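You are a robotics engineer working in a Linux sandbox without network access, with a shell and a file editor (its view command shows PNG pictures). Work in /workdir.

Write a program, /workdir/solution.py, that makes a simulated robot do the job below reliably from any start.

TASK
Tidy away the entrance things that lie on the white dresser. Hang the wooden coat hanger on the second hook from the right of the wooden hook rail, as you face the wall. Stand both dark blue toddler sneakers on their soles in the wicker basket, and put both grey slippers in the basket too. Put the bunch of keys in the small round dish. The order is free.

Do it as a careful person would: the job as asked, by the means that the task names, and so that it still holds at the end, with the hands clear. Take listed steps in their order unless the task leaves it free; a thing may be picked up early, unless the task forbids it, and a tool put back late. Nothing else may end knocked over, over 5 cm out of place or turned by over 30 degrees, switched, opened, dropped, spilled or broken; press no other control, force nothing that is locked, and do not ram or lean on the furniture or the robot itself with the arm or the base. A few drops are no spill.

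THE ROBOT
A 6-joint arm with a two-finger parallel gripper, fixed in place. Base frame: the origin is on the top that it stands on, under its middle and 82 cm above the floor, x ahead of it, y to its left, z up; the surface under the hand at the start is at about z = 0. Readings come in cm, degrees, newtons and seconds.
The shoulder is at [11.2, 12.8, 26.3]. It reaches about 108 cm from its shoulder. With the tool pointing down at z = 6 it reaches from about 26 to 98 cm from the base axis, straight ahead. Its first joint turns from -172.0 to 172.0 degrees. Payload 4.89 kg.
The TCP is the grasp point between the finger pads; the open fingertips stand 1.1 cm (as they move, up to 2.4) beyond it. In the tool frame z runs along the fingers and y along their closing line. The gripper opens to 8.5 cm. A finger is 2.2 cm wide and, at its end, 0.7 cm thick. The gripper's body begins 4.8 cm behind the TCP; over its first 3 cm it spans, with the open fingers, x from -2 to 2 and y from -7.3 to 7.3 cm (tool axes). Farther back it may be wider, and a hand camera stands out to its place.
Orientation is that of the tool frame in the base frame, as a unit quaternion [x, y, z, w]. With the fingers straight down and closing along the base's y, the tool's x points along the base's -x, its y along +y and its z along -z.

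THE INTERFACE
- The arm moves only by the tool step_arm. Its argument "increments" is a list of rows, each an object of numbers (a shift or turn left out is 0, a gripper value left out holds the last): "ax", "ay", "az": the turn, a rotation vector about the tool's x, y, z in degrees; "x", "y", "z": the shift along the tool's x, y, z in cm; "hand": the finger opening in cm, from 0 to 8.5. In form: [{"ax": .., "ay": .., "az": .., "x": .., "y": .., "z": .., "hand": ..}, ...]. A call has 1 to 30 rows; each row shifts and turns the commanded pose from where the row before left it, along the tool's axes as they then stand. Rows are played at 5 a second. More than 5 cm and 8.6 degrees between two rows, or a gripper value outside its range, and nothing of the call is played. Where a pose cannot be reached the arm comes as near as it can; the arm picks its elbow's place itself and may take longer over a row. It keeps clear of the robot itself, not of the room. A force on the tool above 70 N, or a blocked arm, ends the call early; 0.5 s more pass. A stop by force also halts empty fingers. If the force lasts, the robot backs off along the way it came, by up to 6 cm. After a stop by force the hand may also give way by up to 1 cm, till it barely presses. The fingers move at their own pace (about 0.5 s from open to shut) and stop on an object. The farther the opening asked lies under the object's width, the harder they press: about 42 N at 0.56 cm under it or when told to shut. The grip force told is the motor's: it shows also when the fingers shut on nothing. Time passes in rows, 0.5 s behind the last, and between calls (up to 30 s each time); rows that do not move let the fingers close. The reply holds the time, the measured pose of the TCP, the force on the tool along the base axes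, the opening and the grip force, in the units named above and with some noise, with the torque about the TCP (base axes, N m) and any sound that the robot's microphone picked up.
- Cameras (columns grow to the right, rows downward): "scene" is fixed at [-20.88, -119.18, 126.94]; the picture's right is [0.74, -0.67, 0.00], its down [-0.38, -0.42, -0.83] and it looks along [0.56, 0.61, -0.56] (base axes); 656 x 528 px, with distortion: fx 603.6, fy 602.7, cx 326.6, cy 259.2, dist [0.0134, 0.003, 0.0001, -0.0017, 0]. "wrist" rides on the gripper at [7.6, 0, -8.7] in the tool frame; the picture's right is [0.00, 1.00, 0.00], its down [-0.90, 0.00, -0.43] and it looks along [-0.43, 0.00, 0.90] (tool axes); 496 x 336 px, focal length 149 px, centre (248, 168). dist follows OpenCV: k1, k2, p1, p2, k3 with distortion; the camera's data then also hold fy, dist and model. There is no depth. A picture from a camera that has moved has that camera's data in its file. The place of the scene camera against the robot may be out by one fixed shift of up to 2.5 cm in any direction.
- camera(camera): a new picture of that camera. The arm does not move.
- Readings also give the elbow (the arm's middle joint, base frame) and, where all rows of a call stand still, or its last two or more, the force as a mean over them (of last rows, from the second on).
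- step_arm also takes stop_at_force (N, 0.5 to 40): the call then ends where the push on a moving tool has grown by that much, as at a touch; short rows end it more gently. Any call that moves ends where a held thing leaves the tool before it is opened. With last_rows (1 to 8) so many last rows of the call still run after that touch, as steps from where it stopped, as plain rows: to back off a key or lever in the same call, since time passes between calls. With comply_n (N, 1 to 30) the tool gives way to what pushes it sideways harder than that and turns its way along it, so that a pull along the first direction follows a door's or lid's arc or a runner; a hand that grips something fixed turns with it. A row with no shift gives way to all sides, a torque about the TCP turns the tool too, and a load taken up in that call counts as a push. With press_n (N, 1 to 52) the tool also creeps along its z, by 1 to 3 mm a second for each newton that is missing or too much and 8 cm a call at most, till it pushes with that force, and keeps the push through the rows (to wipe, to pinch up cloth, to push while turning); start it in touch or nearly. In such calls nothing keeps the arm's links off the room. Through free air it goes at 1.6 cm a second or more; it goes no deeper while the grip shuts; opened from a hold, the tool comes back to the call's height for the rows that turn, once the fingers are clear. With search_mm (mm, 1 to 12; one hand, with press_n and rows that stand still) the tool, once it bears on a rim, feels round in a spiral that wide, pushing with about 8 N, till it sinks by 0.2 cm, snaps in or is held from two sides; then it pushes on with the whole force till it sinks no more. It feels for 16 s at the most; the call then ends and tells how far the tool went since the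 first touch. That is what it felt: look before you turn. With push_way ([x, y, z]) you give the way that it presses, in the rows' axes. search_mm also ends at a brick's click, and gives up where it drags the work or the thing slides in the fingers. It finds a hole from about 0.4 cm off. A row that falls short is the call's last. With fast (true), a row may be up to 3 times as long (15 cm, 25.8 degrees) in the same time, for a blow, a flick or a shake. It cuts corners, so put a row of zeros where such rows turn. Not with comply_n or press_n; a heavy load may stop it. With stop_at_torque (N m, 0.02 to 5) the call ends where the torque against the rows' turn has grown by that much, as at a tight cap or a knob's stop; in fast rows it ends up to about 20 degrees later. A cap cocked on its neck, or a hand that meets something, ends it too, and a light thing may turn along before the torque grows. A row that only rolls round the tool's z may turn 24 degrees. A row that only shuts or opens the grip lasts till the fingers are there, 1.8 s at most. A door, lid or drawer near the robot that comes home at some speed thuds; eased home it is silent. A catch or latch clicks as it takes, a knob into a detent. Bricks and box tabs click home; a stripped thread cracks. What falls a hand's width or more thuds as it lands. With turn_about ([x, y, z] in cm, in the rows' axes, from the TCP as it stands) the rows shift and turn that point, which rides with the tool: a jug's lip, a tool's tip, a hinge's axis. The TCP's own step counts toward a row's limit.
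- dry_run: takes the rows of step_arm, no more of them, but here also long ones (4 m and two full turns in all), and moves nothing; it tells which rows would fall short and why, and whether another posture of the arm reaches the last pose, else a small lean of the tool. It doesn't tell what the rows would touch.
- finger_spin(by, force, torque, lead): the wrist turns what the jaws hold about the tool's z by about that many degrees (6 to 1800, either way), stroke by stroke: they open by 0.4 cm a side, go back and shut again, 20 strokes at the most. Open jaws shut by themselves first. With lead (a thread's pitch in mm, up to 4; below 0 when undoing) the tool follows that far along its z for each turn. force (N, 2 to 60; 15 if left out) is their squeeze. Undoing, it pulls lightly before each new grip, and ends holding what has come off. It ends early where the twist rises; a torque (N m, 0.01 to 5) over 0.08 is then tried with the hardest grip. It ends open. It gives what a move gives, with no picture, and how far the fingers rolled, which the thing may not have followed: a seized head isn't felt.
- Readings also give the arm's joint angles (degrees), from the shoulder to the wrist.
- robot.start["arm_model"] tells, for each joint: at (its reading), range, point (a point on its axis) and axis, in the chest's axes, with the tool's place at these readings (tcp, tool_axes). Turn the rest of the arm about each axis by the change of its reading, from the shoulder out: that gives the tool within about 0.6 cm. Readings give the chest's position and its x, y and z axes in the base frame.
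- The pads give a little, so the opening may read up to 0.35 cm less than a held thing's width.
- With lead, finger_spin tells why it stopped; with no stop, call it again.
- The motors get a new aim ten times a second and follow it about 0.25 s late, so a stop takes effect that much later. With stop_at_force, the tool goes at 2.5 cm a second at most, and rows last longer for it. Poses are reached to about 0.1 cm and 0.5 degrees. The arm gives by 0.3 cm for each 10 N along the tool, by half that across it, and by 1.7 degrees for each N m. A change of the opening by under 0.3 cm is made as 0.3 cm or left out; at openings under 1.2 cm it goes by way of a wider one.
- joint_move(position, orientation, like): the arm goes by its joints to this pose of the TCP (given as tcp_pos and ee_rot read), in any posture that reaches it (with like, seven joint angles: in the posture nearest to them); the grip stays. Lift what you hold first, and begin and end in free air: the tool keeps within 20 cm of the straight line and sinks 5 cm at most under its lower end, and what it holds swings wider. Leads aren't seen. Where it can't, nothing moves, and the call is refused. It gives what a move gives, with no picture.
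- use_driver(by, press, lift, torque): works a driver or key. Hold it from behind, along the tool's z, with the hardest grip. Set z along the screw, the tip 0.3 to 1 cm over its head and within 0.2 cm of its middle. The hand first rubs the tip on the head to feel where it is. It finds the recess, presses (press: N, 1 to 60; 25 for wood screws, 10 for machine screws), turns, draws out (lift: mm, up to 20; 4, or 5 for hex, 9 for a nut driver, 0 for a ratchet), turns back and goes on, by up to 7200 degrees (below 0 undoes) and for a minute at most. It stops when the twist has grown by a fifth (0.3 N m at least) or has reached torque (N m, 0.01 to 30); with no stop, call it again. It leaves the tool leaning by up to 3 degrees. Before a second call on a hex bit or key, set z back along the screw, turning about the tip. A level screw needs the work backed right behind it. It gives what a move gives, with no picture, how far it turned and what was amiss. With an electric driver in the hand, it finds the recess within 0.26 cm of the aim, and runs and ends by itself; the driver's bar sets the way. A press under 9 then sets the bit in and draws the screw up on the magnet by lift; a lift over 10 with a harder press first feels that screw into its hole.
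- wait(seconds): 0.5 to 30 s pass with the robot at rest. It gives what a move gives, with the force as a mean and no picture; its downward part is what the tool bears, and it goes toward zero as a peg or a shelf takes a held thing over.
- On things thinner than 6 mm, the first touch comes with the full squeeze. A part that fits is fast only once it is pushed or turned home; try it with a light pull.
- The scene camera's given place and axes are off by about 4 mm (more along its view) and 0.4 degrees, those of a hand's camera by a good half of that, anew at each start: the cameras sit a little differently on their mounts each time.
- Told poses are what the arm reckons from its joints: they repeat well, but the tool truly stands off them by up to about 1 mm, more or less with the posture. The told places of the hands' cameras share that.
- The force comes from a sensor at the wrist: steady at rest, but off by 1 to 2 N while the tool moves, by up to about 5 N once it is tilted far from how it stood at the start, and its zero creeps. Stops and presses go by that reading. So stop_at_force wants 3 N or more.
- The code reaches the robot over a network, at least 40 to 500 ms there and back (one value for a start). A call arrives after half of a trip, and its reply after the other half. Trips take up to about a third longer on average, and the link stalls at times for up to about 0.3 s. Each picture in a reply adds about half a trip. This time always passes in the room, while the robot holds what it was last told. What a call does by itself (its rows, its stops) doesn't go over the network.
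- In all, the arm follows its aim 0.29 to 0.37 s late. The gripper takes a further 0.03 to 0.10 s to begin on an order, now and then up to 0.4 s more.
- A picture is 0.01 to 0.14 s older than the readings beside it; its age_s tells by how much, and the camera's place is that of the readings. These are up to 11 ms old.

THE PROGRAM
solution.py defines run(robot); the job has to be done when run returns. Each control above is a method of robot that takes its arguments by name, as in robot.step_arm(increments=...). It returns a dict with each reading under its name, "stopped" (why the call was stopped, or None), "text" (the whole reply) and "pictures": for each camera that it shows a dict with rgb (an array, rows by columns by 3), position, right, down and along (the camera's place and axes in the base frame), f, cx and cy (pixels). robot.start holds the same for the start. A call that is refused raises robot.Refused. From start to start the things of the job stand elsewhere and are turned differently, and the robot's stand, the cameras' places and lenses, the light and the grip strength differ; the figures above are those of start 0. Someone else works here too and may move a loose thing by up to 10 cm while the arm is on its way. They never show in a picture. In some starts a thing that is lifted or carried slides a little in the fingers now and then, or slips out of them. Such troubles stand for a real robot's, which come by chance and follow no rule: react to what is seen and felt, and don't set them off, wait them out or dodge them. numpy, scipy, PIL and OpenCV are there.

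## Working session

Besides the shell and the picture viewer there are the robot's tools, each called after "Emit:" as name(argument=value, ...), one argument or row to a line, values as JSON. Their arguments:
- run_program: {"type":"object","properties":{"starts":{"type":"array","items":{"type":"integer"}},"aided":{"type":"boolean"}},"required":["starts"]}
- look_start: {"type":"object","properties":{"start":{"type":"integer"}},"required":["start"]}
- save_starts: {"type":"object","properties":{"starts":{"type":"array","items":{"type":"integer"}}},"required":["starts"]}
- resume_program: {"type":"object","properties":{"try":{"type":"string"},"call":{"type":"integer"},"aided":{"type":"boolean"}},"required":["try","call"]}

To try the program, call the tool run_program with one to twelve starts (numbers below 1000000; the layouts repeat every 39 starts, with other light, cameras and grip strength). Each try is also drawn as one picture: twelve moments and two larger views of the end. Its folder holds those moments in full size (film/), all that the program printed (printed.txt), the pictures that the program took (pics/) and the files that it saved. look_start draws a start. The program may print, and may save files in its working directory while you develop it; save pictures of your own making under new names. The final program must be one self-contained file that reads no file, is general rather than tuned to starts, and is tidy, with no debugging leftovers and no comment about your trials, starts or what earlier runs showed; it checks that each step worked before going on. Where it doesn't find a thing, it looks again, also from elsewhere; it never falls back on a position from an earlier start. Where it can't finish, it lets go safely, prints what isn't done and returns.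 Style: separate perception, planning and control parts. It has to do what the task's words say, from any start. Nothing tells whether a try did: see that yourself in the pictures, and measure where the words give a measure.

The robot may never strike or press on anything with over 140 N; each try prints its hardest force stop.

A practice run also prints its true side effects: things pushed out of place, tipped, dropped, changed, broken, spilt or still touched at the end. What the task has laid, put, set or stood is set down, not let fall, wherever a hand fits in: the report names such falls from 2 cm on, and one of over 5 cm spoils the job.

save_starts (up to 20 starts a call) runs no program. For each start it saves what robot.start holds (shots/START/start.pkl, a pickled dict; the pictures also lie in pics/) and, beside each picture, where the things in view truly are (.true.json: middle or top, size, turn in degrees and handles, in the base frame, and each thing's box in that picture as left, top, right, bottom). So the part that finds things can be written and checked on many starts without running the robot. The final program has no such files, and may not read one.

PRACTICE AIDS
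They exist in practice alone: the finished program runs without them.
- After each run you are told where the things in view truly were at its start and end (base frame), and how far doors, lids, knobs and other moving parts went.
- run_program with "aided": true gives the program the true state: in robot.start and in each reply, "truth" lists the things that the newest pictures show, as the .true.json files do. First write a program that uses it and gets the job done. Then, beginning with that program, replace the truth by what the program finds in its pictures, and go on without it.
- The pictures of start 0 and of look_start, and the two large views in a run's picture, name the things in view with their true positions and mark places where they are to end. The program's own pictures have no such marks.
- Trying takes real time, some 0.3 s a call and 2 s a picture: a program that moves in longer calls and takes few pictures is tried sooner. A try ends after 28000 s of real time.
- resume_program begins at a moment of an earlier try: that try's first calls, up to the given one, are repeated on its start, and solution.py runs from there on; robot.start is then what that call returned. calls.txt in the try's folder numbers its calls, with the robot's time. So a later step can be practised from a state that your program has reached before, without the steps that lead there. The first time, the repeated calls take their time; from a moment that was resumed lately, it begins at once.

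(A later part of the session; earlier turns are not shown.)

```bash
cd /workdir/dev; cat src/30_perception.py
```

```text
# =============================================================================
# Perception: fitting the shapes of the things to pictures of the wrist camera
# =============================================================================

def ramp(value, zero, one):
    return np.clip((value - zero) / (one - zero), 0, 1)


@dataclass
class Pixels:
    """What is known of each pixel of a picture."""
    light: np.ndarray            # 1 is as light as the dresser's top nearby
    red: np.ndarray              # the logs of red and of blue over green
    blue: np.ndarray

    def neutral(self, width, glow=0.0):
        """How colourless it is, leaving out a warm glow such as wicker casts."""
        warmth = np.clip((self.red - self.blue) / 2, 0, glow)
        return ramp(np.hypot(self.red - warmth, self.blue + warmth), 2 * width, width)

    def contrast(self):
        light = np.log(cv2.GaussianBlur(self.light, (0, 0), 0.6))
        return cv2.morphologyEx(light, cv2.MORPH_GRADIENT, np.ones((3, 3), np.uint8))

    def lines(self):
        """The depth of thin dark lines, and the steepness of steps."""
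        light = np.log(self.light)
        filled = cv2.morphologyEx(light, cv2.MORPH_CLOSE, np.ones((5, 5), np.uint8))
        steep = np.hypot(cv2.Sobel(filled, -1, 1, 0), cv2.Sobel(filled, -1, 0, 1)) / 8
        return cv2.GaussianBlur(filled - light + steep, (0, 0), 0.5)


COLOURS = {                      # how well a pixel suits each colour, from 0 to 1
    "any": lambda p: np.ones_like(p.light),
    "white": lambda p: ramp(p.light, 0.5, 0.85) * p.neutral(0.07),
    "smooth": lambda p: ramp(p.light, 0.5, 0.8) * p.neutral(0.07) * ramp(p.contrast(), 0.14, 0.05),
    "grey": lambda p: ramp(p.light, 0.3, 0.45) * ramp(p.light, 1.0, 0.78) * p.neutral(0.07, 0.05),
    "dark": lambda p: ramp(p.light, 0.55, 0.3) * p.neutral(0.13),
    "black": lambda p: ramp(p.light, 0.5, 0.25) * ramp(p.red, 0.28, 0.12),
    "clutter": lambda p: np.maximum(ramp(p.light, 0.4, 0.28), 1 - p.neutral(0.12))
    * (1 - COLOURS["wicker"](p)) * (1 - COLOURS["wood"](p)),
    "metal": lambda p: ramp(p.light, 0.95, 0.55),
    "line": lambda p: 1 - 0.02 / np.maximum(p.lines() + 0.005, 0.02),
    "navy": lambda p: (ramp(p.light, 0.72, 0.45) * ramp(p.blue, -0.05, 0.08)
                       * ramp(p.red, -0.25, -0.1)),
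    "blue": lambda p: ramp(p.blue - p.red, 0.05, 0.3) * ramp(p.blue, 0, 0.1),
    "brass": lambda p: ramp(p.red - p.blue, 0.05, 0.3),
    "wicker": lambda p: (ramp(p.blue, -0.1, -0.27) * ramp(p.red, 0.03, 0.13)
                         * ramp(p.red + p.blue, 0.25, 0.05)),
    "wood": lambda p: (ramp(p.red, 0.07, 0.2) * ramp(p.red, 0.9, 0.65) * ramp(p.blue, 0.02, -0.07)
                       * ramp(p.red + p.blue, -0.15, -0.03)),
    "grain": lambda p: COLOURS["wood"](p) * ramp(p.red + 0.75 * p.blue, 0.02, 0.12),
}


class View:
    """A picture with its camera, freed of colour cast, and what the robot hides in it."""

    def __init__(self, picture, robot_balls):
        self.frame = Pose(picture["position"],
                          np.c_[picture["right"], picture["down"], picture["along"]])
        self.focal = float(picture["f"])
        self.centre = np.array([picture["cx"], picture["cy"]], float) - 0.5
        rgb = np.asarray(picture["rgb"], np.float32) + 8
        self.free = self._free_pixels(rgb.shape[:2], robot_balls)
        self.pixels = self._balanced(rgb)
        self._maps = {}

    def _free_pixels(self, shape, robot_balls):
        free = np.ones(shape, np.uint8)
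        corners = unit(np.vstack([block((-1, 1), (-1, 1), (-1, 1)), np.eye(3), -np.eye(3)]))
        for *middle, radius in robot_balls:
            local = self.frame.local(middle + 1.15 * radius * corners)
            if local[:, 2].min() > 0.3:
                pixels = self.project(self.frame.world(local)).clip(-5000, 5000)
                cv2.fillConvexPoly(free, cv2.convexHull(pixels.astype(np.int32)), 0)
        return cv2.erode(free, np.ones((3, 3), np.uint8)).astype(np.float32)

    def _balanced(self, rgb):
        light = rgb.mean(2)
        soft = cv2.GaussianBlur(rgb, (0, 0), 0.7)
        tint = np.log(soft[..., ::2] / soft[..., 1:2])
        bright = (self.free > 0) & (light > np.median(light[self.free > 0])) & (light < 250)
        cast = np.zeros(2, np.float32)
        for reach in (0.16, 0.1, 0.06, 0.04):
            near = bright & (np.abs(tint - cast).max(2) < reach)
            if near.sum() > 200:
                cast = np.median(tint[near], axis=0)
        plain = np.where(np.abs(tint - cast).max(2) < 0.08, soft.mean(2), 0) * self.free
        white = np.percentile(plain[plain > 0], 75) if plain.any() else light.max()
        nearby = cv2.morphologyEx(cv2.medianBlur(plain.astype(np.float32), 5), cv2.MORPH_CLOSE,
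                                  np.ones((61, 61), np.uint8))
        nearby = cv2.GaussianBlur(nearby.clip(0.7 * white, 1.25 * white), (0, 0), 8)
        return Pixels(light / nearby, tint[..., 0] - cast[0], tint[..., 1] - cast[1])

    def project(self, points):
        local = self.frame.local(points)
        return self.centre + self.focal * local[..., :2] / np.maximum(local[..., 2:], 0.05)

    def depth(self, points):
        return self.frame.local(points)[..., 2]

    def suits(self, colour):
        """Per pixel: how well it suits the colour, its lightness and warmth, and if it counts."""
        if colour not in self._maps:
            p = self.pixels
            layers = COLOURS[colour](p), np.log(p.light), (p.red - p.blue) / 2, self.free
            self._maps[colour] = np.dstack(layers).astype(np.float32)
        return self._maps[colour]

    def sample(self, colour, pixels):
        """The values of suits at a table of pixels, with lightness and warmth as a pair."""
        values = cv2.remap(self.suits(colour), pixels.astype(np.float32), None, cv2.INTER_LINEAR)
        return values[..., 0], values[..., 1:3], values[..., 3]


@dataclass
class Probes:
    """Points of a thing at which a view is asked whether it shows the thing there."""
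    colour: str
    points: np.ndarray           # in the thing's frame
    weights: np.ndarray
    outward: np.ndarray = None   # on an outline: the way out of it in the picture,
    inner: np.ndarray = None     # and how many pixels inward the middle lies
    thin: bool = False


class Outline:
    """The outline of a convex piece in a view."""

    def __init__(self, view, pose, corners):
        pixels = view.project(pose.world(corners)).clip(-3000, 3000)
        order = cv2.convexHull(pixels.astype(np.float32), returnPoints=False).ravel()
        self.corners, self.pixels = corners[order], pixels[order]
        self.sides = np.roll(self.pixels, -1, 0) - self.pixels
        self.outward = unit(self.sides[:, ::-1] * (1, -1))

    def inset(self, pixels):
        """How far inside it each pixel lies."""
        return ((self.pixels - pixels[:, None]) * self.outward).sum(2).min(1)

    def spread(self):
        """Points evenly along it, with the way out at each."""
        marks = np.r_[0, np.cumsum(np.linalg.norm(self.sides, axis=1) + 1e-9)]
        count = int(np.clip(marks[-1] / 3, 12, 70))
        at = np.interp((np.arange(count) + 0.5) / count * marks[-1], marks, range(len(marks)))
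        index, share = at.astype(int), (at % 1)[:, None]
        points = (1 - share) * self.corners[index] + share * np.roll(self.corners, -1, 0)[index]
        return points, self.outward[index]


def wire_probes(view, pose, wire):
    marks = np.r_[0, np.cumsum(np.linalg.norm(np.diff(wire.points, axis=0), axis=1))]
    count = int(np.clip(marks[-1] / 0.7, 4, 24))
    at = (np.arange(count) + 0.5) / count * marks[-1]
    points, ahead = (np.column_stack([np.interp(s, marks, axis) for axis in wire.points.T])
                     for s in (at, at + 0.05))
    eye = pose.local(view.frame.p)
    side = unit(np.cross(ahead - points, eye - points)) * wire.radius
    rims = np.vstack([points + side, points - side])
    across = view.project(pose.world(rims)) - view.project(pose.world(np.vstack([points] * 2)))
    return Probes(wire.colour, rims, np.full(2 * count, wire.weight * marks[-1] / count),
                  unit(across), np.linalg.norm(across, axis=1), thin=True)


def probes_of(kind, view, pose):
    """The probes along a thing's visible outlines and over its faces."""
    eye = pose.local(view.frame.p)
    shown = [piece for piece in kind.pieces if piece.facing is None
             or unit(eye - piece.corners.mean(0)) @ piece.facing > 0.2]
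    outlines = [Outline(view, pose, piece.corners) if isinstance(piece, Solid) else None
                for piece in shown]
    found = []
    for index, (piece, outline) in enumerate(zip(shown, outlines)):
        if outline is None:
            groups = [wire_probes(view, pose, piece)]
        else:
            points, outward = outline.spread()
            length = np.linalg.norm(np.roll(points, 1, 0) - points, axis=1) * piece.weight
            middle = points.mean(0)
            inner = ((view.project(pose.world(points)) - view.project(pose.world(middle)))
                     * outward).sum(1)
            face = middle + (points - middle) * np.resize((0.8, 0.3, 0.6), len(points))[:, None]
            groups = [Probes(piece.colour, points, length * piece.outlined, outward, inner),
                      Probes(piece.colour, face, length)]
        for probes in groups:
            pixels = view.project(pose.world(probes.points))
            for other, cover in enumerate(outlines):
                merges = shown[other].colour == piece.colour and probes.outward is not None
                hides = other > index and shown[other].colour != piece.colour
                if cover is not None and other != index and (merges or hides):
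                    ahead = pixels if probes.outward is None else pixels + probes.outward
                    probes.weights[cover.inset(ahead) > 0.3] = 0
            if probes.weights.any():
                found.append(probes)
    return found


def agreement(kind, views, pose, shifts, turns, slack):
    """How well the views show the thing, for poses near pose, and how much of it they see.

    The poses are given as shifts and turns in the thing's frame; slack (cm) is
    how far from an outline its two sides are compared.
    """
    sums = np.zeros((2, 2, len(shifts)))     # of outlines and faces: score and weight
    most_seen = 0.0
    for view in views:
        total = seen = 0.0
        nearness = min(1.0, 30 / cdist(pose.world(kind.balls[:, :3]), [view.frame.p]).min())
        for probes in probes_of(kind, view, pose):
            points = pose.world(probes.points @ turns.transpose(0, 2, 1) + shifts[:, None])
            pixels, depth = view.project(points), view.depth(pose.world(probes.points))
            weights = probes.weights * (depth > 2) * nearness
            if probes.outward is None:
                score, _, free = view.sample(probes.colour, pixels)
            else:
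                reach = np.maximum(slack * view.focal / np.maximum(depth, 2), 1.0)[:, None]
                inward = np.minimum(probes.inner[:, None], np.inf if probes.thin else reach)
                suits, tone, free = view.sample(probes.colour, pixels - inward * probes.outward)
                beyond, tone_beyond, free_beyond = view.sample(
                    probes.colour, pixels + np.maximum(2 * reach - inward, reach) * probes.outward)
                step = np.linalg.norm(tone - tone_beyond, axis=-1)
                score = 0.5 * (suits - beyond) + 0.6 * suits * step / (step + 0.25)
                free = free * free_beyond
            sums[int(probes.outward is None)] += (score * free) @ weights, free @ weights
            total += weights.sum()
            seen += free.mean(0) @ weights
        most_seen = max(most_seen, seen / (total + 1e-9))
    outline, face = sums[:, 0] / (sums[:, 1] + 3)
    return 0.7 * outline + 0.3 * face, most_seen


@dataclass
class Sighting:
    """Where a thing seems to be, how well the pictures agree, and how much of it they show."""
    kind: Kind
    pose: Pose
    score: float
    seen: float

    @property
    def balls(self):
        return placed(self.kind.balls, self.pose)

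    @property
    def floor(self):
        """The height of its lowest point."""
        return float(self.pose.world(self.kind.corners)[:, 2].min())

    @property
    def middle(self):
        return self.balls[:, :3].mean(0)

    def convincing(self, strictness=1.0):
        return self.score > strictness * self.kind.convincing and self.seen > 0.4

    def overlaps(self, other):
        return ball_gap(self.balls, other.balls) < -1.0


ANY_WAY = np.diag([0.6, 0.6, 0.6, 4, 4, 3])  # shifts and turns of a thing that rests on no surface


def level_freedom(pose, shift, turn):
    """Shifts and turns, in a thing's frame, that slide it over a level surface."""
    x, y, z = pose.R
    return np.array([[*x * shift, 0, 0, 0], [*y * shift, 0, 0, 0], [0, 0, 0, *z * turn]])


def settling_freedom(pose):
    """How a thing may shift and tip as it is let go."""
    return np.vstack([level_freedom(pose, 0.6, 4), [*pose.R[2] * 0.3, 0, 0, 0],
                      [0, 0, 0, 10, 0, 0], [0, 0, 0, 0, 4, 0]])


def clearest(views, points, count=3):
    """The few views that show the points from nearest and most fully."""
    def worth(view):
        free = view.sample("any", view.project(points)[None])[2] * (view.depth(points) > 2)
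        return free.mean() ** 2 / np.linalg.norm(points.mean(0) - view.frame.p) ** 2

    return sorted(views, key=worth, reverse=True)[:count]


def judge(kind, views, pose, slack=0.0):
    """The sighting of a thing at just that pose."""
    views = clearest(views, pose.world(kind.balls[:, :3]))
    score, seen = agreement(kind, views, pose, np.zeros((1, 3)), np.eye(3)[None], slack)
    return Sighting(kind, pose, float(score[0]), seen)


def refine(kind, views, pose, freedom, rounds=8, caution=0.0):
    """Improve a pose along the rows of freedom (shift and turn), each a typical error.

    With caution, each such error that it departs by has to gain that much score.
    """
    views = clearest(views, pose.world(kind.balls[:, :3]))
    random = np.random.default_rng(0)
    count = 40 * len(freedom)
    spread, departure = np.eye(len(freedom)), np.zeros(len(freedom))
    for _ in range(rounds):
        draws = random.standard_normal((count, len(freedom))) @ spread
        draws[0] = 0
        steps = draws @ freedom
        turns = Rotation.from_rotvec(steps[:, 3:], degrees=True).as_matrix()
        slack = 0.6 * np.linalg.norm(steps[:, :3].std(0))
        scores, _ = agreement(kind, views, pose, steps[:, :3], turns, slack)
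        scores -= caution * np.hypot(0.5, departure + draws).sum(1)
        elite = draws[np.argsort(-scores)[:count // 8]]
        departure += elite.mean(0)
        step = elite.mean(0) @ freedom
        pose = pose @ Pose(step[:3], Rotation.from_rotvec(step[3:], degrees=True).as_matrix())
        spread = np.linalg.cholesky(0.75 * np.cov(elite.T) + 0.22 * spread.T @ spread).T
    return judge(kind, views, pose)


def seen_from_above(views, colour, points, steepness=4, doubt=0.02):
    """The mean of how well the views suit a colour at a table of points.

    Steep views count most, and doubt counts as a view that says no.
    """
    total, count = 0.0, doubt
    for view in views:
        suits, _, free = view.sample(colour, view.project(points))
        weight = free * np.maximum(unit(view.frame.p - points)[..., 2], 0) ** steepness
        weight = weight * (view.depth(points) > 2)
        total, count = total + suits * weight, count + weight
    return (total / count).astype(np.float32)


def footprints(kind, pose, cell):
    """Per colour of a thing: a piece of it, its height, and the mask from above."""
    shapes = [(piece, pose.world(piece.corners if isinstance(piece, Solid) else piece.points))
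              for piece in kind.pieces
              if piece.facing is None or (pose.R @ piece.facing)[2] > 0.5]
    half = int(max(np.abs(points[:, :2]).max() for _, points in shapes) / cell) + 4
    masks, looks = {}, {}
    for piece, points in shapes:
        mask = np.zeros((2 * half + 1,) * 2, np.uint8)
        cells = np.round(16 * (points[:, :2] / cell + half)).astype(np.int32)
        if isinstance(piece, Solid):
            cv2.fillConvexPoly(mask, cv2.convexHull(cells), 1, shift=4)
        else:
            cv2.polylines(mask, [cells], False, 1, shift=4)
        masks = {colour: other & ~mask for colour, other in masks.items()} | {
            piece.colour: masks.get(piece.colour, 0) | mask}
        looks[piece.colour] = piece, points[:, 2].mean()
    return [(*looks[colour], mask) for colour, mask in masks.items() if mask.any()]


def proposals(kind, views, area, rest, cell, count):
    """Rough poses at which a thing, resting in one way, may lie on the floor of an area."""
    grid = area.floor(cell)
    yaws = np.arange(0, kind.period, 12)
    layers, scores = {}, []
    for yaw in yaws:
        score = 0
        for piece, height, mask in footprints(kind, Pose(R=rot_z(yaw)) @ rest, cell):
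            if piece.colour not in layers:
                layers[piece.colour] = seen_from_above(views, piece.colour, grid + height * UP)
            ring = ndimage.binary_dilation(mask, iterations=3) & (mask == 0)
            kernel = piece.weight * (mask / mask.sum() - piece.outlined * ring / ring.sum())
            score = score + cv2.filter2D(layers[piece.colour], -1, kernel.astype(np.float32),
                                         borderType=cv2.BORDER_REPLICATE)
        scores.append(score)
    scores = np.array(scores)
    peaks = np.argwhere((scores == ndimage.maximum_filter(scores, (7, 5, 5), mode="wrap"))
                        & (scores > 0.05))
    peaks = peaks[np.argsort(-scores[tuple(peaks.T)])][:count]
    return [Pose(grid[row, column], area.frame.R @ rot_z(yaws[turn])) @ rest
            for turn, row, column in peaks]


def distinct(sightings, taken=()):
    """The sightings that run neither into a better one nor into what is taken."""
    kept = []
    for sighting in sorted(sightings, key=lambda s: -s.score):
        if not any(sighting.overlaps(other) for other in [*kept, *taken]):
            kept.append(sighting)
    return kept


def search(kind, views, area, rests=(Pose(),), count=8):
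    """Sightings of a kind of thing on the floor of an area, the best first."""
    rough = [refine(kind, views, pose, level_freedom(pose, 1.3 * kind.cell, 8), rounds=3)
             for rest in rests for pose in proposals(kind, views, area, rest, kind.cell, count)]
    rough.sort(key=lambda sighting: -sighting.score)
    return distinct([refine(kind, views, s.pose, level_freedom(s.pose, 0.6 * kind.cell, 4), 5)
                     for s in rough[:count // 2 + len(rests)]])


def around(point, reach, height=0.0):
    """The square area about a point."""
    return Box(Pose((point[0], point[1], 0)), (-reach, -reach, height), (reach, reach, height))


def best(sightings):
    return max(sightings, key=lambda sighting: sighting.score)


def held_freedom(hold, pads, shifts, turns):
    """How a held thing may shift along the tool's axes, and turn about a point between the pads."""
    grip = hold.local(pads)
    return np.array([[*axis * size, 0, 0, 0] for axis, size in zip(hold.R, shifts)]
                    + [[*np.cross(grip, np.radians(axis * size)), *axis * size]
                       for axis, size in zip(hold.R, turns)])


def see_held_shoe(kind, view, tool, hold):
    """The sighting of a held shoe, which can slide along the pads and pivot between them."""
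    def fit(start, caution):
        freedom = held_freedom(start, (0, 0, 0), (0.5, 0.15, 0.4), (2.0, 5.0, 1.5))
        return refine(kind, [view], tool @ start, freedom, 14, caution)

    stayed = fit(hold, 0.03)
    slid = best(fit(Pose((0, 0, 1), rot_y(pivot)) @ hold, 0.01) for pivot in (0, -14, -28, 14))
    return slid if slid.score > stayed.score + 0.05 else stayed


def see_held_hanger(view, tool, hold, taken):
    """The sighting of the held hanger, which sags about the place where it was taken."""
    pads = Pose((0, 0, 2))
    starts = [pads @ Pose(R=rot_y(pivot)) @ pads.inverse() @ taken for pivot in range(-60, 25, 6)]
    return best(refine(HANGER_CLOSE_UP, [view], tool @ start,
                       held_freedom(start, pads.p, (0.4, 0.2, 0.3), (4, 3, 2.5)), 12, caution=0.006)
                for start in [hold, *starts])


def came_along(left, view, rise):
    """Whether a thing that was let go has followed the hand as that rose."""
    freedom = 2 * settling_freedom(left.pose)
    now = best(refine(left.kind, [view], left.pose.moved(share * rise * UP), freedom, rounds=12)
               for share in (0, 0.5, 1, 1.2))
    return now.convincing(0.8) and now.middle[2] - left.middle[2] > 0.5 * rise


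def find_hanging(views, hook):
    """The hanger if it hangs on the hook, else None."""
    found = best(refine(HANGER, views, hanger_at(hook, overturned, *HANGING), ANY_WAY, rounds=12)
                 for overturned in (False, True))
    x, y, z = hook.local(found.pose.world(HANGER_LOOP))
    return found if found.convincing() and abs(x) < 2 and -7.5 < y and abs(z - 64) < 2 else None


def search_fallen_hanger(views, area, height=36):
    """Sightings of the hanger however it lies or leans, from where several views all show wood.

    Pairs of such places are tried as twin points of its two arms.
    """
    grid = area.floor(1.0)
    wood = np.pad([seen_from_above(views, "grain", grid + z * UP, steepness=0, doubt=1.0)
                   for z in range(height)], 1)
    corner = area.frame @ Pose(np.subtract(area.low, 1))
    places = np.argwhere(wood >= 0.75 * wood.max())[:, ::-1]
    a, b = np.random.default_rng(0).choice(places, (2, 20000))
    span = np.linalg.norm(a - b, axis=1)
    a, b, span = (values[(span > 14) & (span < 34)][:4000] for values in (a, b, span))
    if not len(span):
        return []
    across = np.repeat(unit(a - b), 24, 0)
    angles = np.resize(np.arange(0, 360, 15), len(across))
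    turns = Rotation.from_rotvec(across * angles[:, None], degrees=True)
    upward = turns.apply(unit(np.cross(across, (0.01, 0.02, 1))))
    axes = np.stack([across, upward, np.cross(across, upward)], -1)
    origins = np.repeat((a + b) / 2, 24, 0) - np.einsum(
        "nij,nj->ni", axes, np.repeat(hanger_arm(span / 2) * (0, 1, 1), 24, 0))
    shape = np.vstack([hanger_arm(np.linspace(-17, 17, 18)), np.linspace(*HANGER_BAR, 9)])
    cells = np.rint(shape @ axes.transpose(0, 2, 1) + origins[:, None]).astype(int)
    scores = wood[tuple(cells[..., ::-1].clip(0, np.subtract(wood.shape, 1)).T)].mean(0)
    starts = []
    for index in np.argsort(-scores)[:300]:
        pose = corner @ Pose(origins[index], axes[index])
        if all(cdist(pose.world(shape), other.world(shape)).min(1).max() > 4 for other in starts):
            starts.append(pose)
    return [refine(HANGER, views, pose @ rest, ANY_WAY, rounds=14)
            for pose in starts[:5] for rest in HANGER.rests]


def find_rail(views, wall):
    """The best sighting of the rail on a wall that is roughly known."""
    starts = [wall @ Pose((x, y, 0)) for x in np.arange(-27.5, 28, 5.5) for y in (-5, 0, 5)]
    starts.sort(key=lambda pose: -judge(RAIL, views, pose, slack=3).score)
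    return best(refine(RAIL, views, pose, level_freedom(pose, 2.5, 2)) for pose in starts[:3])


def measure_wall(views, wall):
    """The wall's frame from close views of the rail, allowing for a camera that nods a little."""
    freedom = np.vstack([level_freedom(wall, 0.35, 0.5), [0, 0, 0.25, 0, 0, 0]])
    rail = best(refine(RAIL, views, wall @ Pose((0, depth, 0)), freedom, rounds=10)
                for depth in np.arange(-2.4, 2.5, 0.8))
    return Pose((*rail.pose.p[:2], 0), rail.pose.R)


def find_clutter(views, area, known):
    """Balls that fill what stands in an area besides the known things."""
    cell, heights = 1.6, np.arange(0.8, CLUTTER_HEIGHT - 1, 1.6)
    grid = area.floor(cell)
    top = np.zeros(grid.shape[:2])
    for below, height in zip([0, *heights], heights):
        points = grid + height * UP
        shown = empty = 0
        for view in views:
            suits, _, free = view.sample("clutter", view.project(points))
            counts = (free > 0.99) & (view.depth(points) > 2)
            shown, empty = shown + counts, empty + counts * (1 - suits)
        top[(shown >= 2) & (empty < 0.28 * shown) & (top == below)] = height
    top[~ndimage.binary_opening(top > 0, np.ones((2, 2)))] = 0
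    balls = np.c_[(grid + top[..., None] * UP)[top > 0], np.full((top > 0).sum(), 0.9)]
    for thing in known:
        spans = np.linalg.norm(balls[:, None, :2] - thing[:, :2], axis=-1) - thing[:, 3]
        balls = balls[spans.min(1) > 2.0]
    return balls
```

```bash
cd /workdir/dev; cat src/40_planning.py
```

```text
# =============================================================================
# Planning: what is in the way, routes, and where to look, grip and let go
# =============================================================================

ROBOT_STAND = [Box(Pose(), (-16, -19, 0), (19, 14, 10.5)),      # base plate
               Box(Pose(), (-1.5, -7.5, 0), (13.5, 7.5, 33)),   # first joint
               Box(Pose(), (-12, -19, 0), (-4, -11, 85)),       # mast
               Box(Pose(), (-14, -21, 82), (0, -7, 98))]        # mast head
UPPER_ARM_BALLS = np.vstack([[[0, 14, 0, 6.3]], ball_row((0, 13.8, 8), (0, 13.8, 35), 4.8, 5),
                             [[0, 14, UPPER_ARM, 6.3]]])
FOREARM_BALLS = np.vstack([[[0, 2, 0, 6.2]], ball_row((0, 0.7, 8), (0, 0.7, 32), 4.2, 5),
                           ball_row((0, -1.5, FOREARM), (0, 6, FOREARM), 4.3, 3)])
WRIST_BALLS = ball_row((-2.2, 0, 0), (6, 0, 0), 4.3, 3)
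FINGER_BALLS = 12                            # the first of hand_balls
CARRYING_HEIGHT = BASKET_HEIGHT + 2.5


def hand_balls(opening):
    """Balls that cover the hand, in the tool frame."""
    tip, pad = fingertip(opening), opening / 2
    sides = list(itertools.product((-1, 1), (-1, 1)))
    knuckle = (4.7 + 0.13 * opening - 0.004 * opening ** 2 + 0.35, -6.3 - 0.28 * opening)
    balls = [[0.5 * a, b * (pad + 0.65), tip - back, 0.65]
             for back in (0.65, 1.9, 3.2) for a, b in sides]
    for y, z in np.linspace((pad + 2.15, tip - 5.1), knuckle, 3):
        balls += [[a, b * y, z, 1.1] for a, b in sides]
    balls += [[0, 2.2, -8.8, 3.0], [0, -2.2, -8.8, 3.0], [-4, 0, -10.7, 2.1],
              [8.2, 0.6, -10, 2.0], [8.2, -0.6, -10, 2.0], [5.3, 0, -12, 1.2]]
    return np.vstack([balls, ball_row((0, 0, -12.8), (0, 0, -26.5), 4.3, 5)])


def placed(balls, frame):
    return np.c_[frame.world(balls[:, :3]), balls[:, 3]]


def robot_balls(q, tool, opening):
    """Balls that cover what the wrist camera can see of the robot."""
    balls = [placed(hand_balls(opening)[:-8], tool)]
    if q is not None:
        upper, fore = link_frames(q)[:2]
        balls += [placed(UPPER_ARM_BALLS, upper), placed(FOREARM_BALLS, fore)]
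    return np.vstack(balls)


def lowest(balls):
    return float((balls[:, 2] - balls[:, 3]).min())


def ball_gap(some, others):
    spans = cdist(some[:, :3], others[:, :3]) - some[:, 3:] - others[:, 3]
    return float(spans.min(initial=np.inf))


def box_gap(balls, boxes):
    return min([float((box.distance(balls[:, :3]) - balls[:, 3]).min()) for box in boxes],
               default=np.inf)


@dataclass
class Obstacles:
    """What the robot has to keep off, besides itself and the dresser's top."""
    boxes: list = field(default_factory=list)
    balls: np.ndarray = field(default_factory=lambda: np.zeros((0, 4)))

    def gap(self, balls):
        return min(box_gap(balls, self.boxes), ball_gap(balls, self.balls))

    def clearance(self, q, opening, load=None):
        """The least gap of the robot, with its load, to anything."""
        upper, fore, wrist, tool = link_frames(q)
        upper, fore = placed(UPPER_ARM_BALLS, upper), placed(FOREARM_BALLS, fore)
        wrist, hand = placed(WRIST_BALLS, wrist), placed(hand_balls(opening), tool)
        arm = np.vstack([upper[3:], fore, wrist, hand[FINGER_BALLS:]])
        front = hand if load is None else np.vstack([hand, placed(load, tool)])
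        every = np.vstack([upper[3:], fore, wrist, front])
        return min(self.gap(every), lowest(arm),
                   box_gap(every, ROBOT_STAND), ball_gap(np.vstack([wrist, front]), upper),
                   ball_gap(front, fore[:6]), ball_gap(front, fore[6:]) + 0.8, wrist_gap(q))

    def clearance_along(self, poses, opening, load=None):
        """The least gap, or spare reach, over tool poses that follow each other."""
        path = joints_along(poses)
        if path is None:
            return -np.inf
        return min(min(self.clearance(q, opening, load), spare_reach(q)) for q in path)


def wall_boxes(wall, with_fittings=True):
    """The wall, and the layer before it in which hooks and cupboards stand out."""
    boxes = [Box(wall, (-200, 0, -10), (200, 50, 250))]
    if with_fittings:
        boxes.append(Box(wall, (-200, -11.5, 36), (200, 0, 80)))
    return boxes


def basket_walls(basket):
    walls = []
    for turn in range(4):
        out, half = BASKET_INSIDE[turn % 2], BASKET_OUTSIDE[1 - turn % 2]
        foot = basket @ Pose(R=rot_z(90 * turn)) @ Pose((out, 0, 0), rot_y(BASKET_FLARE))
        walls.append(Box(foot, (0, -half, 0), (1.5, half, BASKET_HEIGHT + 0.2)))
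    return walls


def near_obstacles(scene, *without):
    """For work close to the dresser, each thing counts with its own shape."""
    things = [sighting.balls for sighting in scene.sightings(*without)]
    return Obstacles(wall_boxes(scene.wall) + basket_walls(scene.basket.pose),
                     np.vstack([scene.clutter, *things]))


def travel_obstacles(scene, held=None):
    """For free travel, all that lies on the dresser counts as one layer of clutter."""
    if scene.wall is None:
        return Obstacles()
    clutter = Box(Pose(), (-200, -200, -10), (200, 200, CLUTTER_HEIGHT))
    basket = Box(scene.basket.pose, (*-BASKET_OUTSIDE, 0), (*BASKET_OUTSIDE, BASKET_HEIGHT))
    obstacles = Obstacles(wall_boxes(scene.wall) + [clutter, basket] + scene.keep_out)
    if scene.hanger.sighting and held is not scene.hanger:
        obstacles.balls = scene.hanger.sighting.balls
    return obstacles


def plan_route(start, goal, obstacles, opening, load=None):
    """Joint angles to pass through from start to goal, or None if no way is clear."""
    def gap(q):
        return obstacles.clearance(q, opening, load)

    def clear(a, b):
        steps = np.linspace(a, b, 2 + int(np.abs(b - a) @ (0.4, 0.4, 0.3, 0.15, 0.15, 0.15)))
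        near_end = np.minimum(np.abs(steps - start).max(1), np.abs(steps - goal).max(1)) < 12
        return all(gap(q) >= (end_margin if near else margin) for q, near in zip(steps, near_end))

    def shifted(q, inward, rise):
        tool = tool_at(q)
        return joints_for(tool.moved(rise * UP - inward * heading(bearing(tool.p - SHOULDER))))

    ends = min(gap(start), gap(goal))
    margin, end_margin = np.clip(ends - 0.3, 0.8, 2.0), min(ends - 0.3, 2.0)
    routes = [[start, goal]]
    for inward, rise in [(0, 6), (0, 12), (8, 8), (8, 18), (18, 0), (18, 12), (-10, 12), (30, 10)]:
        a, b = shifted(start, inward, rise), shifted(goal, inward, rise)
        routes += [[start, *via, goal] for via in ([a], [b], [a, b])
                   if all(q is not None for q in via)]
    for swing, lift, bend in itertools.product((0, -25, 25, -50, 50), (5, 25), (105, 75)):
        hub = (start + goal) / 2
        hub[:5] = hub[0] + swing, lift, bend, lift + bend, 90
        routes.append([start, hub, goal])
        routes.append([start, np.r_[hub[:5], start[5]], np.r_[hub[:5], goal[5]], goal])
    routes.sort(key=lambda r: np.sum(np.abs(np.diff(r, axis=0)) @ (1, 1, 0.7, 0.3, 0.3, 0.1)))
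    return next((r for r in routes if all(map(clear, r, r[1:]))), None)


def plan_rise(tool, load):
    """Where the tool has to go for its load to clear the basket; None if it need not or cannot."""
    lack = CARRYING_HEIGHT - lowest(placed(load, tool))
    inward = heading(bearing(SHOULDER - tool.p))
    goals = (tool.moved(lack * UP + nearer * inward) for nearer in range(0, 13, 2) if lack > 1.5)
    return next((goal for goal in goals if (path := joints_along(tool.line_to(goal)))
                 and spare_reach(path[-1]) > 1), None)


def plan_look(target, toward, distance, obstacles, now, wide=None):
    """A tool pose whose camera sees target from about that direction and distance.

    The target comes to lie in the part of the picture that the hand leaves free,
    and the picture's long side along the direction wide, if one is given.
    """
    toward = unit(toward)
    side = unit(np.cross(toward, UP if abs(toward[2]) < 0.9 else (1, 0, 0)))
    base = np.c_[side, np.cross(toward, side), toward]
    options = []
    for tilt in range(0, 61, 10):
        for way, roll, scale in itertools.product(range(0, 360 if tilt else 1, 45),
                                                  range(0, 360, 30), (1, 1.25, 1.55)):
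            axes = base @ rot_z(way) @ rot_x(tilt) @ rot_z(roll - way)
            pose = Pose(target - axes @ (LENS + (0, 0, distance * scale)), axes)
            q = joints_for(pose)
            if q is not None:
                effort = np.abs(q - now) @ (0.05, 0.05, 0.05, 0.05, 0.05, 0.08)
                askew = 0 if wide is None else 50 * (1 - (axes[:, 1] @ wide) ** 2)
                options.append((askew + tilt + 60 * (scale - 1) + effort, q, pose))
    options.sort(key=lambda option: option[0])
    return next((pose for _, q, pose in options
                 if obstacles.clearance(q, FULL_OPENING) > 2.5), None)


@dataclass
class Grasp:
    """Where the tool takes a thing, how wide it opens, and where it comes from."""
    tool: Pose
    opening: float
    hover: Pose
    near: Pose
    slide: np.ndarray = None         # for a thing that is only drawn along: by how much
    makeshift: bool = False          # it only serves to lay the thing down better

    @staticmethod
    def at(tool, opening, run=7.0):
        return Grasp(tool, opening, tool.back(run).moved((13 - run) * UP), tool.back(run))

    def carried(self, motion):
        """The same grasp of the thing after it has made a motion."""
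        return replace(self, tool=motion @ self.tool, hover=motion @ self.hover,
                       near=motion @ self.near)

    def clearance(self, obstacles, enough):
        gap = obstacles.clearance_along([self.tool], self.opening)
        if gap < enough:
            return gap
        poses = [self.hover, *self.near.line_to(self.tool, 4)]
        return obstacles.clearance_along(poses, self.opening)


@dataclass
class Drop:
    """Where the tool sets a thing down, and where it comes from."""
    tool: Pose
    hover: Pose


def best_of(options, clearance_of, enough, least=0.0):
    """The cheapest (cost, option) that is clear enough, else the best trade of both.

    clearance_of takes an option and the gap under which it is of no interest.
    """
    chosen, value = None, -np.inf
    for cost, option in sorted(options, key=lambda pair: pair[0]):
        wanted = max(least, (value + cost) / 30)
        if wanted >= enough:
            break
        gap = clearance_of(option, wanted)
        if gap >= wanted:
            chosen, value = option, 30 * min(gap, enough) - cost
    return chosen


def best_grasp(options, make, obstacles, enough, least=0.0):
    option = best_of(options, lambda o, gap: make(*o).clearance(obstacles, gap), enough, least)
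    return None if option is None else make(*option)


def low_grasp(point, yaw, pitch, opening, lean=0.0):
    """A grasp whose open fingertips reach down to the height of the point."""
    low_corner = FINGER_HALF_WIDTH * abs(sin(pitch)) + opening / 2 * abs(sin(lean))
    tips = Pose(np.add(point, low_corner * UP), tool_axes(yaw, pitch, lean))
    return Grasp.at(tips.back(fingertip(opening)), opening, run=5.0)


def spare_places(wall, margin):
    """Places on the dresser in easy reach, by a margin farther from its edge than the robot."""
    area = Box(wall, (-30, wall.local(SHOULDER)[1] + margin, 0), (60, -24, 0))
    return [place for place in area.floor(3).reshape(-1, 3) if 42 < apart(place, SHOULDER) < 82]


# ---- Shoes ------------------------------------------------------------------

def roll_of(shoe):
    """How far a shoe is rolled about its length."""
    return bearing((shoe.R[2, 2], shoe.R[2, 1]))


def plan_shoe_grasp(sighting, obstacles):
    """Take a shoe across its waist, tilting only as far as room and reach ask."""
    kind, shoe = sighting.kind, sighting.pose
    roll = roll_of(shoe)
    square = (roll + 45) % 90 - 45                   # the lean at which the pads lie flat on it
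    if abs(roll) < 45:
        places = [(x, 0, 4.0 if kind is SNEAKER else 3.6) for x in (-1.5, -2.5, -3.8)]
    else:                                            # shallow, to leave its lower edge free
        places = [(x, sin(roll) * (kind is SNEAKER), 2.1) for x in (1.2, 2.6)]
    options = []
    for flip, place, skew, (opening, aside), pitch, lean in itertools.product(
            (0, 180), places, (0, -7, 7), ((7.2, 0), (6.2, 0), (7.8, 1.1), (7.8, -1.1)),
            (0, 12, 24, 36, -12, -24), (0, 8, -8, 16, -16, 24, -24, 32, -32)):
        askew = abs(lean - square * cos(flip))
        cost = (10 * (flip > 0) + 5 * places.index(place) + abs(skew) + 8 * (opening != 7.2)
                + 0.5 * abs(pitch) + 1.2 * askew)
        options.append((cost, (flip, place, skew, opening, aside, pitch, lean)))

    def grasp(flip, place, skew, opening, aside, pitch, lean):
        point = shoe.world(place) + aside * heading(shoe.yaw + 90)
        low_corner = fingertip(4) + (opening / 2 + 0.7) * abs(sin(lean)) + 0.4 * abs(sin(pitch))
        point[2] = max(point[2], sighting.floor + low_corner + 0.5)
        return Grasp.at(Pose(point, tool_axes(shoe.yaw + flip + skew, pitch, lean)), opening)

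    return best_grasp(options, grasp, obstacles, enough=1.2, least=-0.3)


def plan_shoe_drop(load, now, frame, spots, obstacles, most_tilt, leans):
    """Set a held shoe down across a frame's x, on one of its spots: (cost, x, y).

    Beside a wall the hand only has room if it leans away, and the shoe with it.
    Of equally good ways, the one nearest to the tool's pose now is taken.
    """
    kind, hold, width = load.kind, load.hold, load.free_opening
    balls, corners = load.balls, hold.world(kind.corners)
    middle = hold.world(kind.corners.mean(0) * UP)
    toe_turn, here = bearing(tool_axes(0) @ hold.R[:, 0]), frame.local(now.world(middle))
    options = []
    for toe, lean, pitch in itertools.product((90, -90), range(-leans, leans + 1, 4),
                                              range(-36, 37, 6)):
        axes = frame.R @ tool_axes(toe - toe_turn, pitch, lean)
        shoe = Pose(R=axes @ hold.R)
        slope = np.degrees(np.arcsin(abs(shoe.R[2, 0])))
        if shoe.tilt <= most_tilt and slope < 20:
            cost = (1.5 if kind is SNEAKER else 0.3) * abs(roll_of(shoe)) + 1.5 * slope \
                + 0.2 * abs(lean) + 0.1 * abs(pitch) + 0.15 * now.gap(Pose(R=axes))[1]
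            options += [(cost + extra + 0.8 * np.hypot(x - here[0], y - here[1]), (axes, x, y))
                        for extra, x, y in spots]

    def drop(axes, x, y):
        spot = frame.world((x, y, 0)) - axes @ middle
        spot[2] = frame.p[2] - (corners @ axes.T)[:, 2].min()
        return Drop(Pose(spot, axes), Pose(spot + (BASKET_HEIGHT + 2.0) * UP, axes))

    def clearance(option, wanted):
        d = drop(*option)
        gap = obstacles.clearance_along([d.tool], width)
        if gap < wanted:
            return gap
        return min(gap, obstacles.clearance_along(d.hover.line_to(d.tool), width - 1, balls) + 0.4)

    option = best_of(options, clearance, enough=0.7, least=-0.6)
    return None if option is None else drop(*option)


def plan_shoe_in_basket(load, now, basket, obstacles):
    """Slippers go to the basket's ends; that leaves its middle for the sneakers to stand in."""
    if load.kind is SLIPPER:
        slots, most_tilt = (10.8, 10.4, 9.6, 8.5, 6.5, 4.0, 0.0), 180
    else:
        slots, most_tilt = (3.75, 4.3, 3.2, 5.2, 2.2, 0.0, 6.5, 8.0), 16
    spots = [(12 * abs(slot - slots[0]) + 5 * abs(across), side * slot, across)
             for slot in slots for side in (1, -1) for across in (0, 0.8, -0.8)]
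    floor = basket.moved(BASKET_FLOOR * UP)
    return plan_shoe_drop(load, now, floor, spots, obstacles, most_tilt, leans=28)


def plan_shoe_aside(load, now, wall, obstacles):
    """Stand a shoe on a free part of the dresser, so nearly upright that it rolls onto its sole."""
    place = max(spare_places(wall, 2), key=lambda p: obstacles.gap(np.array([[*p[:2], 3, 0]])))
    frame = Pose(place, rot_z(bearing(place - SHOULDER)))
    spots = [(abs(x) + abs(y), x, y) for x in (0, -5, 5) for y in (0, -5, 5)]
    return plan_shoe_drop(load, now, frame, spots, obstacles, most_tilt=180, leans=56)


# ---- The hanger -------------------------------------------------------------

HANGER_OPENING = 6.3

# The way of the loop's middle onto a hook, in the hook's frame, and how far the
# hanger's foot is swung out from the wall, so that its wood clears the lower prong.
THREADING = np.array([[0.0, -16.0, 70.4, 26], [0.0, -9.7, 70.4, 26], [0.0, -8.2, 69.5, 26],
                      [0.2, -7.0, 68.1, 26], [0.5, -6.25, 66.5, 26], [0.6, -5.5, 65.2, 23],
                      [0.5, -4.9, 64.3, 14]])


def plan_threading(hook, hold, obstacles, skews=(0, 4, -4, 8, -8, 12, -12)):
    """Tool poses that bring a held hanger before the bare wall, to the hook and onto it.

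    The hanger is turned a little askew to the wall if the arm asks for that.
    """
    def path(skew):
        return [hanger_at(hook, hold.R[2, 2] > 0, *step, skew) @ hold.inverse()
                for step in (THREADING[0] - (0, 2, 12, 0), *THREADING)]

    skew = best_of([(abs(skew), skew) for skew in skews],
                   lambda skew, _: obstacles.clearance_along(path(skew), HANGER_OPENING),
                   enough=1.2, least=0.3)
    return None if skew is None else path(skew)


def plan_hanger_grasp(sighting, obstacles, hook, at_wall):
    """Take an arm of the hanger near its middle, so that the hand can also hang it up."""
    hanger = sighting.pose
    faces = [face for face in (hanger, hanger @ HANGER_OVERTURNED) if face.tilt < 120]
    options = [(4 * (out - 6.5) + abs(pitch) + 2 * abs(lean) + 3 * abs(skew),
                (face, side * out, pitch, lean, skew))
               for face, side, out, pitch, (lean, skew) in itertools.product(
                   faces, (-1, 1), (6.5, 7.5, 9, 10.5), range(-40, 41, 4),
                   [(0, 0), *((a, 0) for a in (5, -5, 10, -10)), *((0, a) for a in (4, -4, 8, -8))])]

    def grasp(face, out, pitch, lean, skew):
        point = hanger_arm(out) * (1, 1, 0)
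        deeper = np.clip(face.world(point)[2] - 2.0, 0, 1.0)         # where there is room under it
        point[2] = (fingertip(3.5) - fingertip(HANGER_OPENING)) * cos(pitch) - deeper - 0.05
        inward = HANGER_SLOPE if out < 0 else 180 - HANGER_SLOPE
        return low_grasp(point, inward + skew, pitch, HANGER_OPENING, lean).carried(face)

    def clearance(option, wanted):
        g = grasp(*option)
        gap = g.clearance(obstacles, wanted)
        if gap < wanted or plan_threading(hook, g.tool.inverse() @ hanger, at_wall, (0, 4, -4)):
            return gap
        return -np.inf

    option = best_of(options, clearance, enough=1.2)
    return plan_hanger_rescue(sighting, obstacles) if option is None else grasp(*option)


def plan_hanger_rescue(sighting, obstacles):
    """Take a hanger that lies awkwardly by any part of its wood that the fingers get round."""
    parts = [(8 + 2 * abs(x), HANGER_BAR.mean(0) + (x, 0, 0), 0, 15) for x in range(-12, 13, 3)]
    parts += [(3 * (out - 6), hanger_arm(side * out), -side * HANGER_SLOPE, 90)
              for side in (-1, 1) for out in (6, 9, 12, 15)]
    options = []
    for (cost, point, along, step), flip, pitch in itertools.product(
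            parts, (0, 180), range(-45, 46, 15)):
        for roll in range(0, 360, step):
            tool = sighting.pose @ Pose(point, tool_axes(along + flip, pitch, roll))
            tips = np.abs(tool.R[2]) @ (FINGER_HALF_WIDTH, HANGER_OPENING / 2 + 0.7, fingertip(2))
            short = max(0, tips - tool.p[2])                     # the dresser keeps it up
            if tool.tilt > 100 and short < 2.0:
                options.append((cost + 0.3 * abs(pitch) + 20 * abs(sin(roll)) - 0.2 * tool.tilt,
                                tool.moved(short * UP)))

    def clearance(tool, wanted):
        rest = sighting.balls[np.linalg.norm(sighting.balls[:, :3] - tool.p, axis=1) > 5]
        return Grasp.at(tool, HANGER_OPENING).clearance(
            replace(obstacles, balls=np.vstack([obstacles.balls, rest])), wanted)

    tool = best_of(options, clearance, enough=1.8, least=0.2)
    return None if tool is None else replace(Grasp.at(tool, HANGER_OPENING), makeshift=True)


def plan_hanger_aside(hold, wall, obstacles):
    """The grasp that lays the held hanger on a free place, as flat as the hand allows, or None."""
    face = hold if hold.R[2, 2] < 0 else hold @ HANGER_OVERTURNED
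    tool = face.inverse()
    excess = max(0.0, 130 - tool.tilt)
    tipped = Pose(R=Rotation.from_rotvec(excess * unit(np.cross(UP, tool.R[:, 2])),
                                         degrees=True).as_matrix())
    tipped = tipped.moved(-tipped.world(np.vstack([HANGER.corners, HANGER_LOOP]))[:, 2].min() * UP)
    options = [(abs(apart(place, SHOULDER) - 75) + 0.3 * abs(turn),
                Pose(place, wall.R @ rot_z(turn)))
               for place in spare_places(wall, 12) for turn in range(-175, 176, 25)]

    def grasp(place):
        return Grasp.at(place @ tipped @ tool, HANGER_OPENING, run=5.0)

    def room(place, wanted):
        gap = obstacles.gap(placed(HANGER.balls, place))
        return gap if gap < wanted else min(gap, grasp(place).clearance(obstacles, 0) + 1.5)

    place = best_of(options, room, enough=3.0, least=1.5)
    return None if place is None else grasp(place)


# ---- The keys ---------------------------------------------------------------

def plan_keys_pinch(sighting, obstacles):
    """Pinch the flat keys between their ring and an upper key's tip; that takes an upright hand."""
    options = [(0.2 * abs(angle) + 2 * pitch, (angle, side, pitch))
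               for angle, side, pitch in itertools.product(KEY_FAN[1:], (90, -90), (0, 4))]

    def grasp(angle, side, pitch):
        middle = sighting.pose.world(KEY_RING + (KEY_LENGTH - KEY_RING_RADIUS) / 2 * heading(angle))
        yaw = sighting.pose.yaw + angle + side
        return low_grasp((*middle[:2], 0), yaw, pitch, FULL_OPENING)

    return best_grasp(options, grasp, obstacles, enough=1.0, least=0.2)


def plan_keys_slide(sighting, obstacles, wall):
    """Press the shut fingers on the keys and draw them to where they can be pinched.

    They go no nearer to the dresser's front edge than they, or the robot, already are.
    """
    keys = sighting.pose
    inward = bearing(SHOULDER - keys.p)
    front = min(wall.local(keys.p)[1], wall.local(SHOULDER)[1])

    def room(shift, wanted):
        end = replace(sighting, pose=keys.moved(shift))
        if wall.local(end.pose.p)[1] < front or plan_keys_pinch(end, obstacles) is None:
            return -np.inf
        start = obstacles.gap(sighting.balls)
        way = min(obstacles.gap(placed(sighting.balls, Pose(share * shift)))
                  for share in np.linspace(0.2, 1, 9))
        return way if way < start - 0.1 else max(way, 1.0)

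    shifts = [(length + 0.1 * abs(turn), length * heading(inward + turn))
              for length in range(4, 32, 2) for turn in range(-75, 76, 15)
              if apart(keys.p + length * heading(inward + turn), SHOULDER) < 88]
    shift = best_of(shifts, room, enough=1.5, least=0.2)
    if shift is None:
        return None

    def press(turn, pitch):
        axes = tool_axes(inward + 180 + turn, pitch)
        edge = (-FINGER_HALF_WIDTH * np.sign(pitch), 0, fingertip(0))
        heads = keys.world((-0.6, 0.4, KEYS_HEIGHT))
        return Grasp.at(Pose(heads - axes @ edge, axes), 0.0, run=4.0)

    def clearance(option, wanted):
        return min(press(*option).carried(Pose(share * shift)).clearance(obstacles, wanted)
                   for share in (0, 0.5, 1))

    options = [(pitch + 0.1 * abs(turn), (turn, pitch))
               for pitch in range(5, 61, 5) for turn in range(-40, 41, 5)]
    option = best_of(options, clearance, enough=1.0)
    return None if option is None else replace(press(*option), slide=shift)


def plan_keys_grasp(sighting, obstacles, wall):
    return plan_keys_pinch(sighting, obstacles) or plan_keys_slide(sighting, obstacles, wall)


def plan_keys_drop(dish, load, joints, obstacles):
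    """Lower the keys over the dish's middle till the opened fingertips are just over its side."""
    outward, width = bearing(dish.p - SHOULDER), load.free_opening
    middle = load.hold.world((-0.1, 0, 0.35))
    tips = block((-FINGER_HALF_WIDTH, FINGER_HALF_WIDTH), (-width / 2 - 0.7, width / 2 + 0.7),
                 (fingertip(width - 1),))

    def drop(turn, pitch):
        axes = tool_axes(outward + turn, pitch)
        reach = (tips - middle) @ axes.T
        side = np.interp(np.hypot(reach[:, 0], reach[:, 1]), (DISH_FLOOR_RADIUS, DISH_RADIUS),
                         (DISH_FLOOR, DISH_HEIGHT))
        tool = Pose(dish.p + (side - reach[:, 2]).max() * UP - axes @ middle, axes)
        return Drop(tool, tool.back(4).moved(8 * UP))

    def clearance(option, wanted):
        d = drop(*option)
        q = joints_for(d.tool, slack=-2)
        if q is None or abs(q[5] - joints[5]) > 165:             # the wrist would have to unwind
            return -np.inf
        return obstacles.clearance_along(d.hover.line_to(d.tool, 3), width)

    yaw = tool_at(joints).yaw
    options = [(pitch + 0.02 * abs(wrap(outward + turn - yaw)), (turn, pitch))
               for pitch in range(0, 61, 3) for turn in range(-180, 180, 5 if pitch else 20)]
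    option = best_of(options, clearance, enough=1.0)
    return None if option is None else drop(*option)


def plan_keys_carry(load, now, drop, obstacles):
    """Tool poses that take the keys to above their drop, no higher than the dish's rim asks.

    They are only held by the fingertips, so they are kept close over the bare dresser.
    """
    height = DISH_HEIGHT + 0.4 - lowest(placed(load.balls, Pose(R=drop.tool.R)))
    start, end = (Pose((*pose.p[:2], height), pose.R) for pose in (now, drop.tool))
    aside = heading(bearing(end.p - start.p) + 90)

    def path(detour, turned):
        corner = Pose(start.toward(end, 0.5).p + detour * aside, start.toward(end, turned).R)
        return [*start.line_to(corner, 7)[:-1], *corner.line_to(end, 7)]

    options = [(2 * abs(detour) - turned, (detour, turned))
               for detour in range(-15, 16, 3) for turned in (0.5, 1)]
    option = best_of(options, lambda o, _: obstacles.clearance_along(path(*o), load.free_opening,
                                                                     load.balls), 3.0, least=0.5)
    return None if option is None else path(*option)
```

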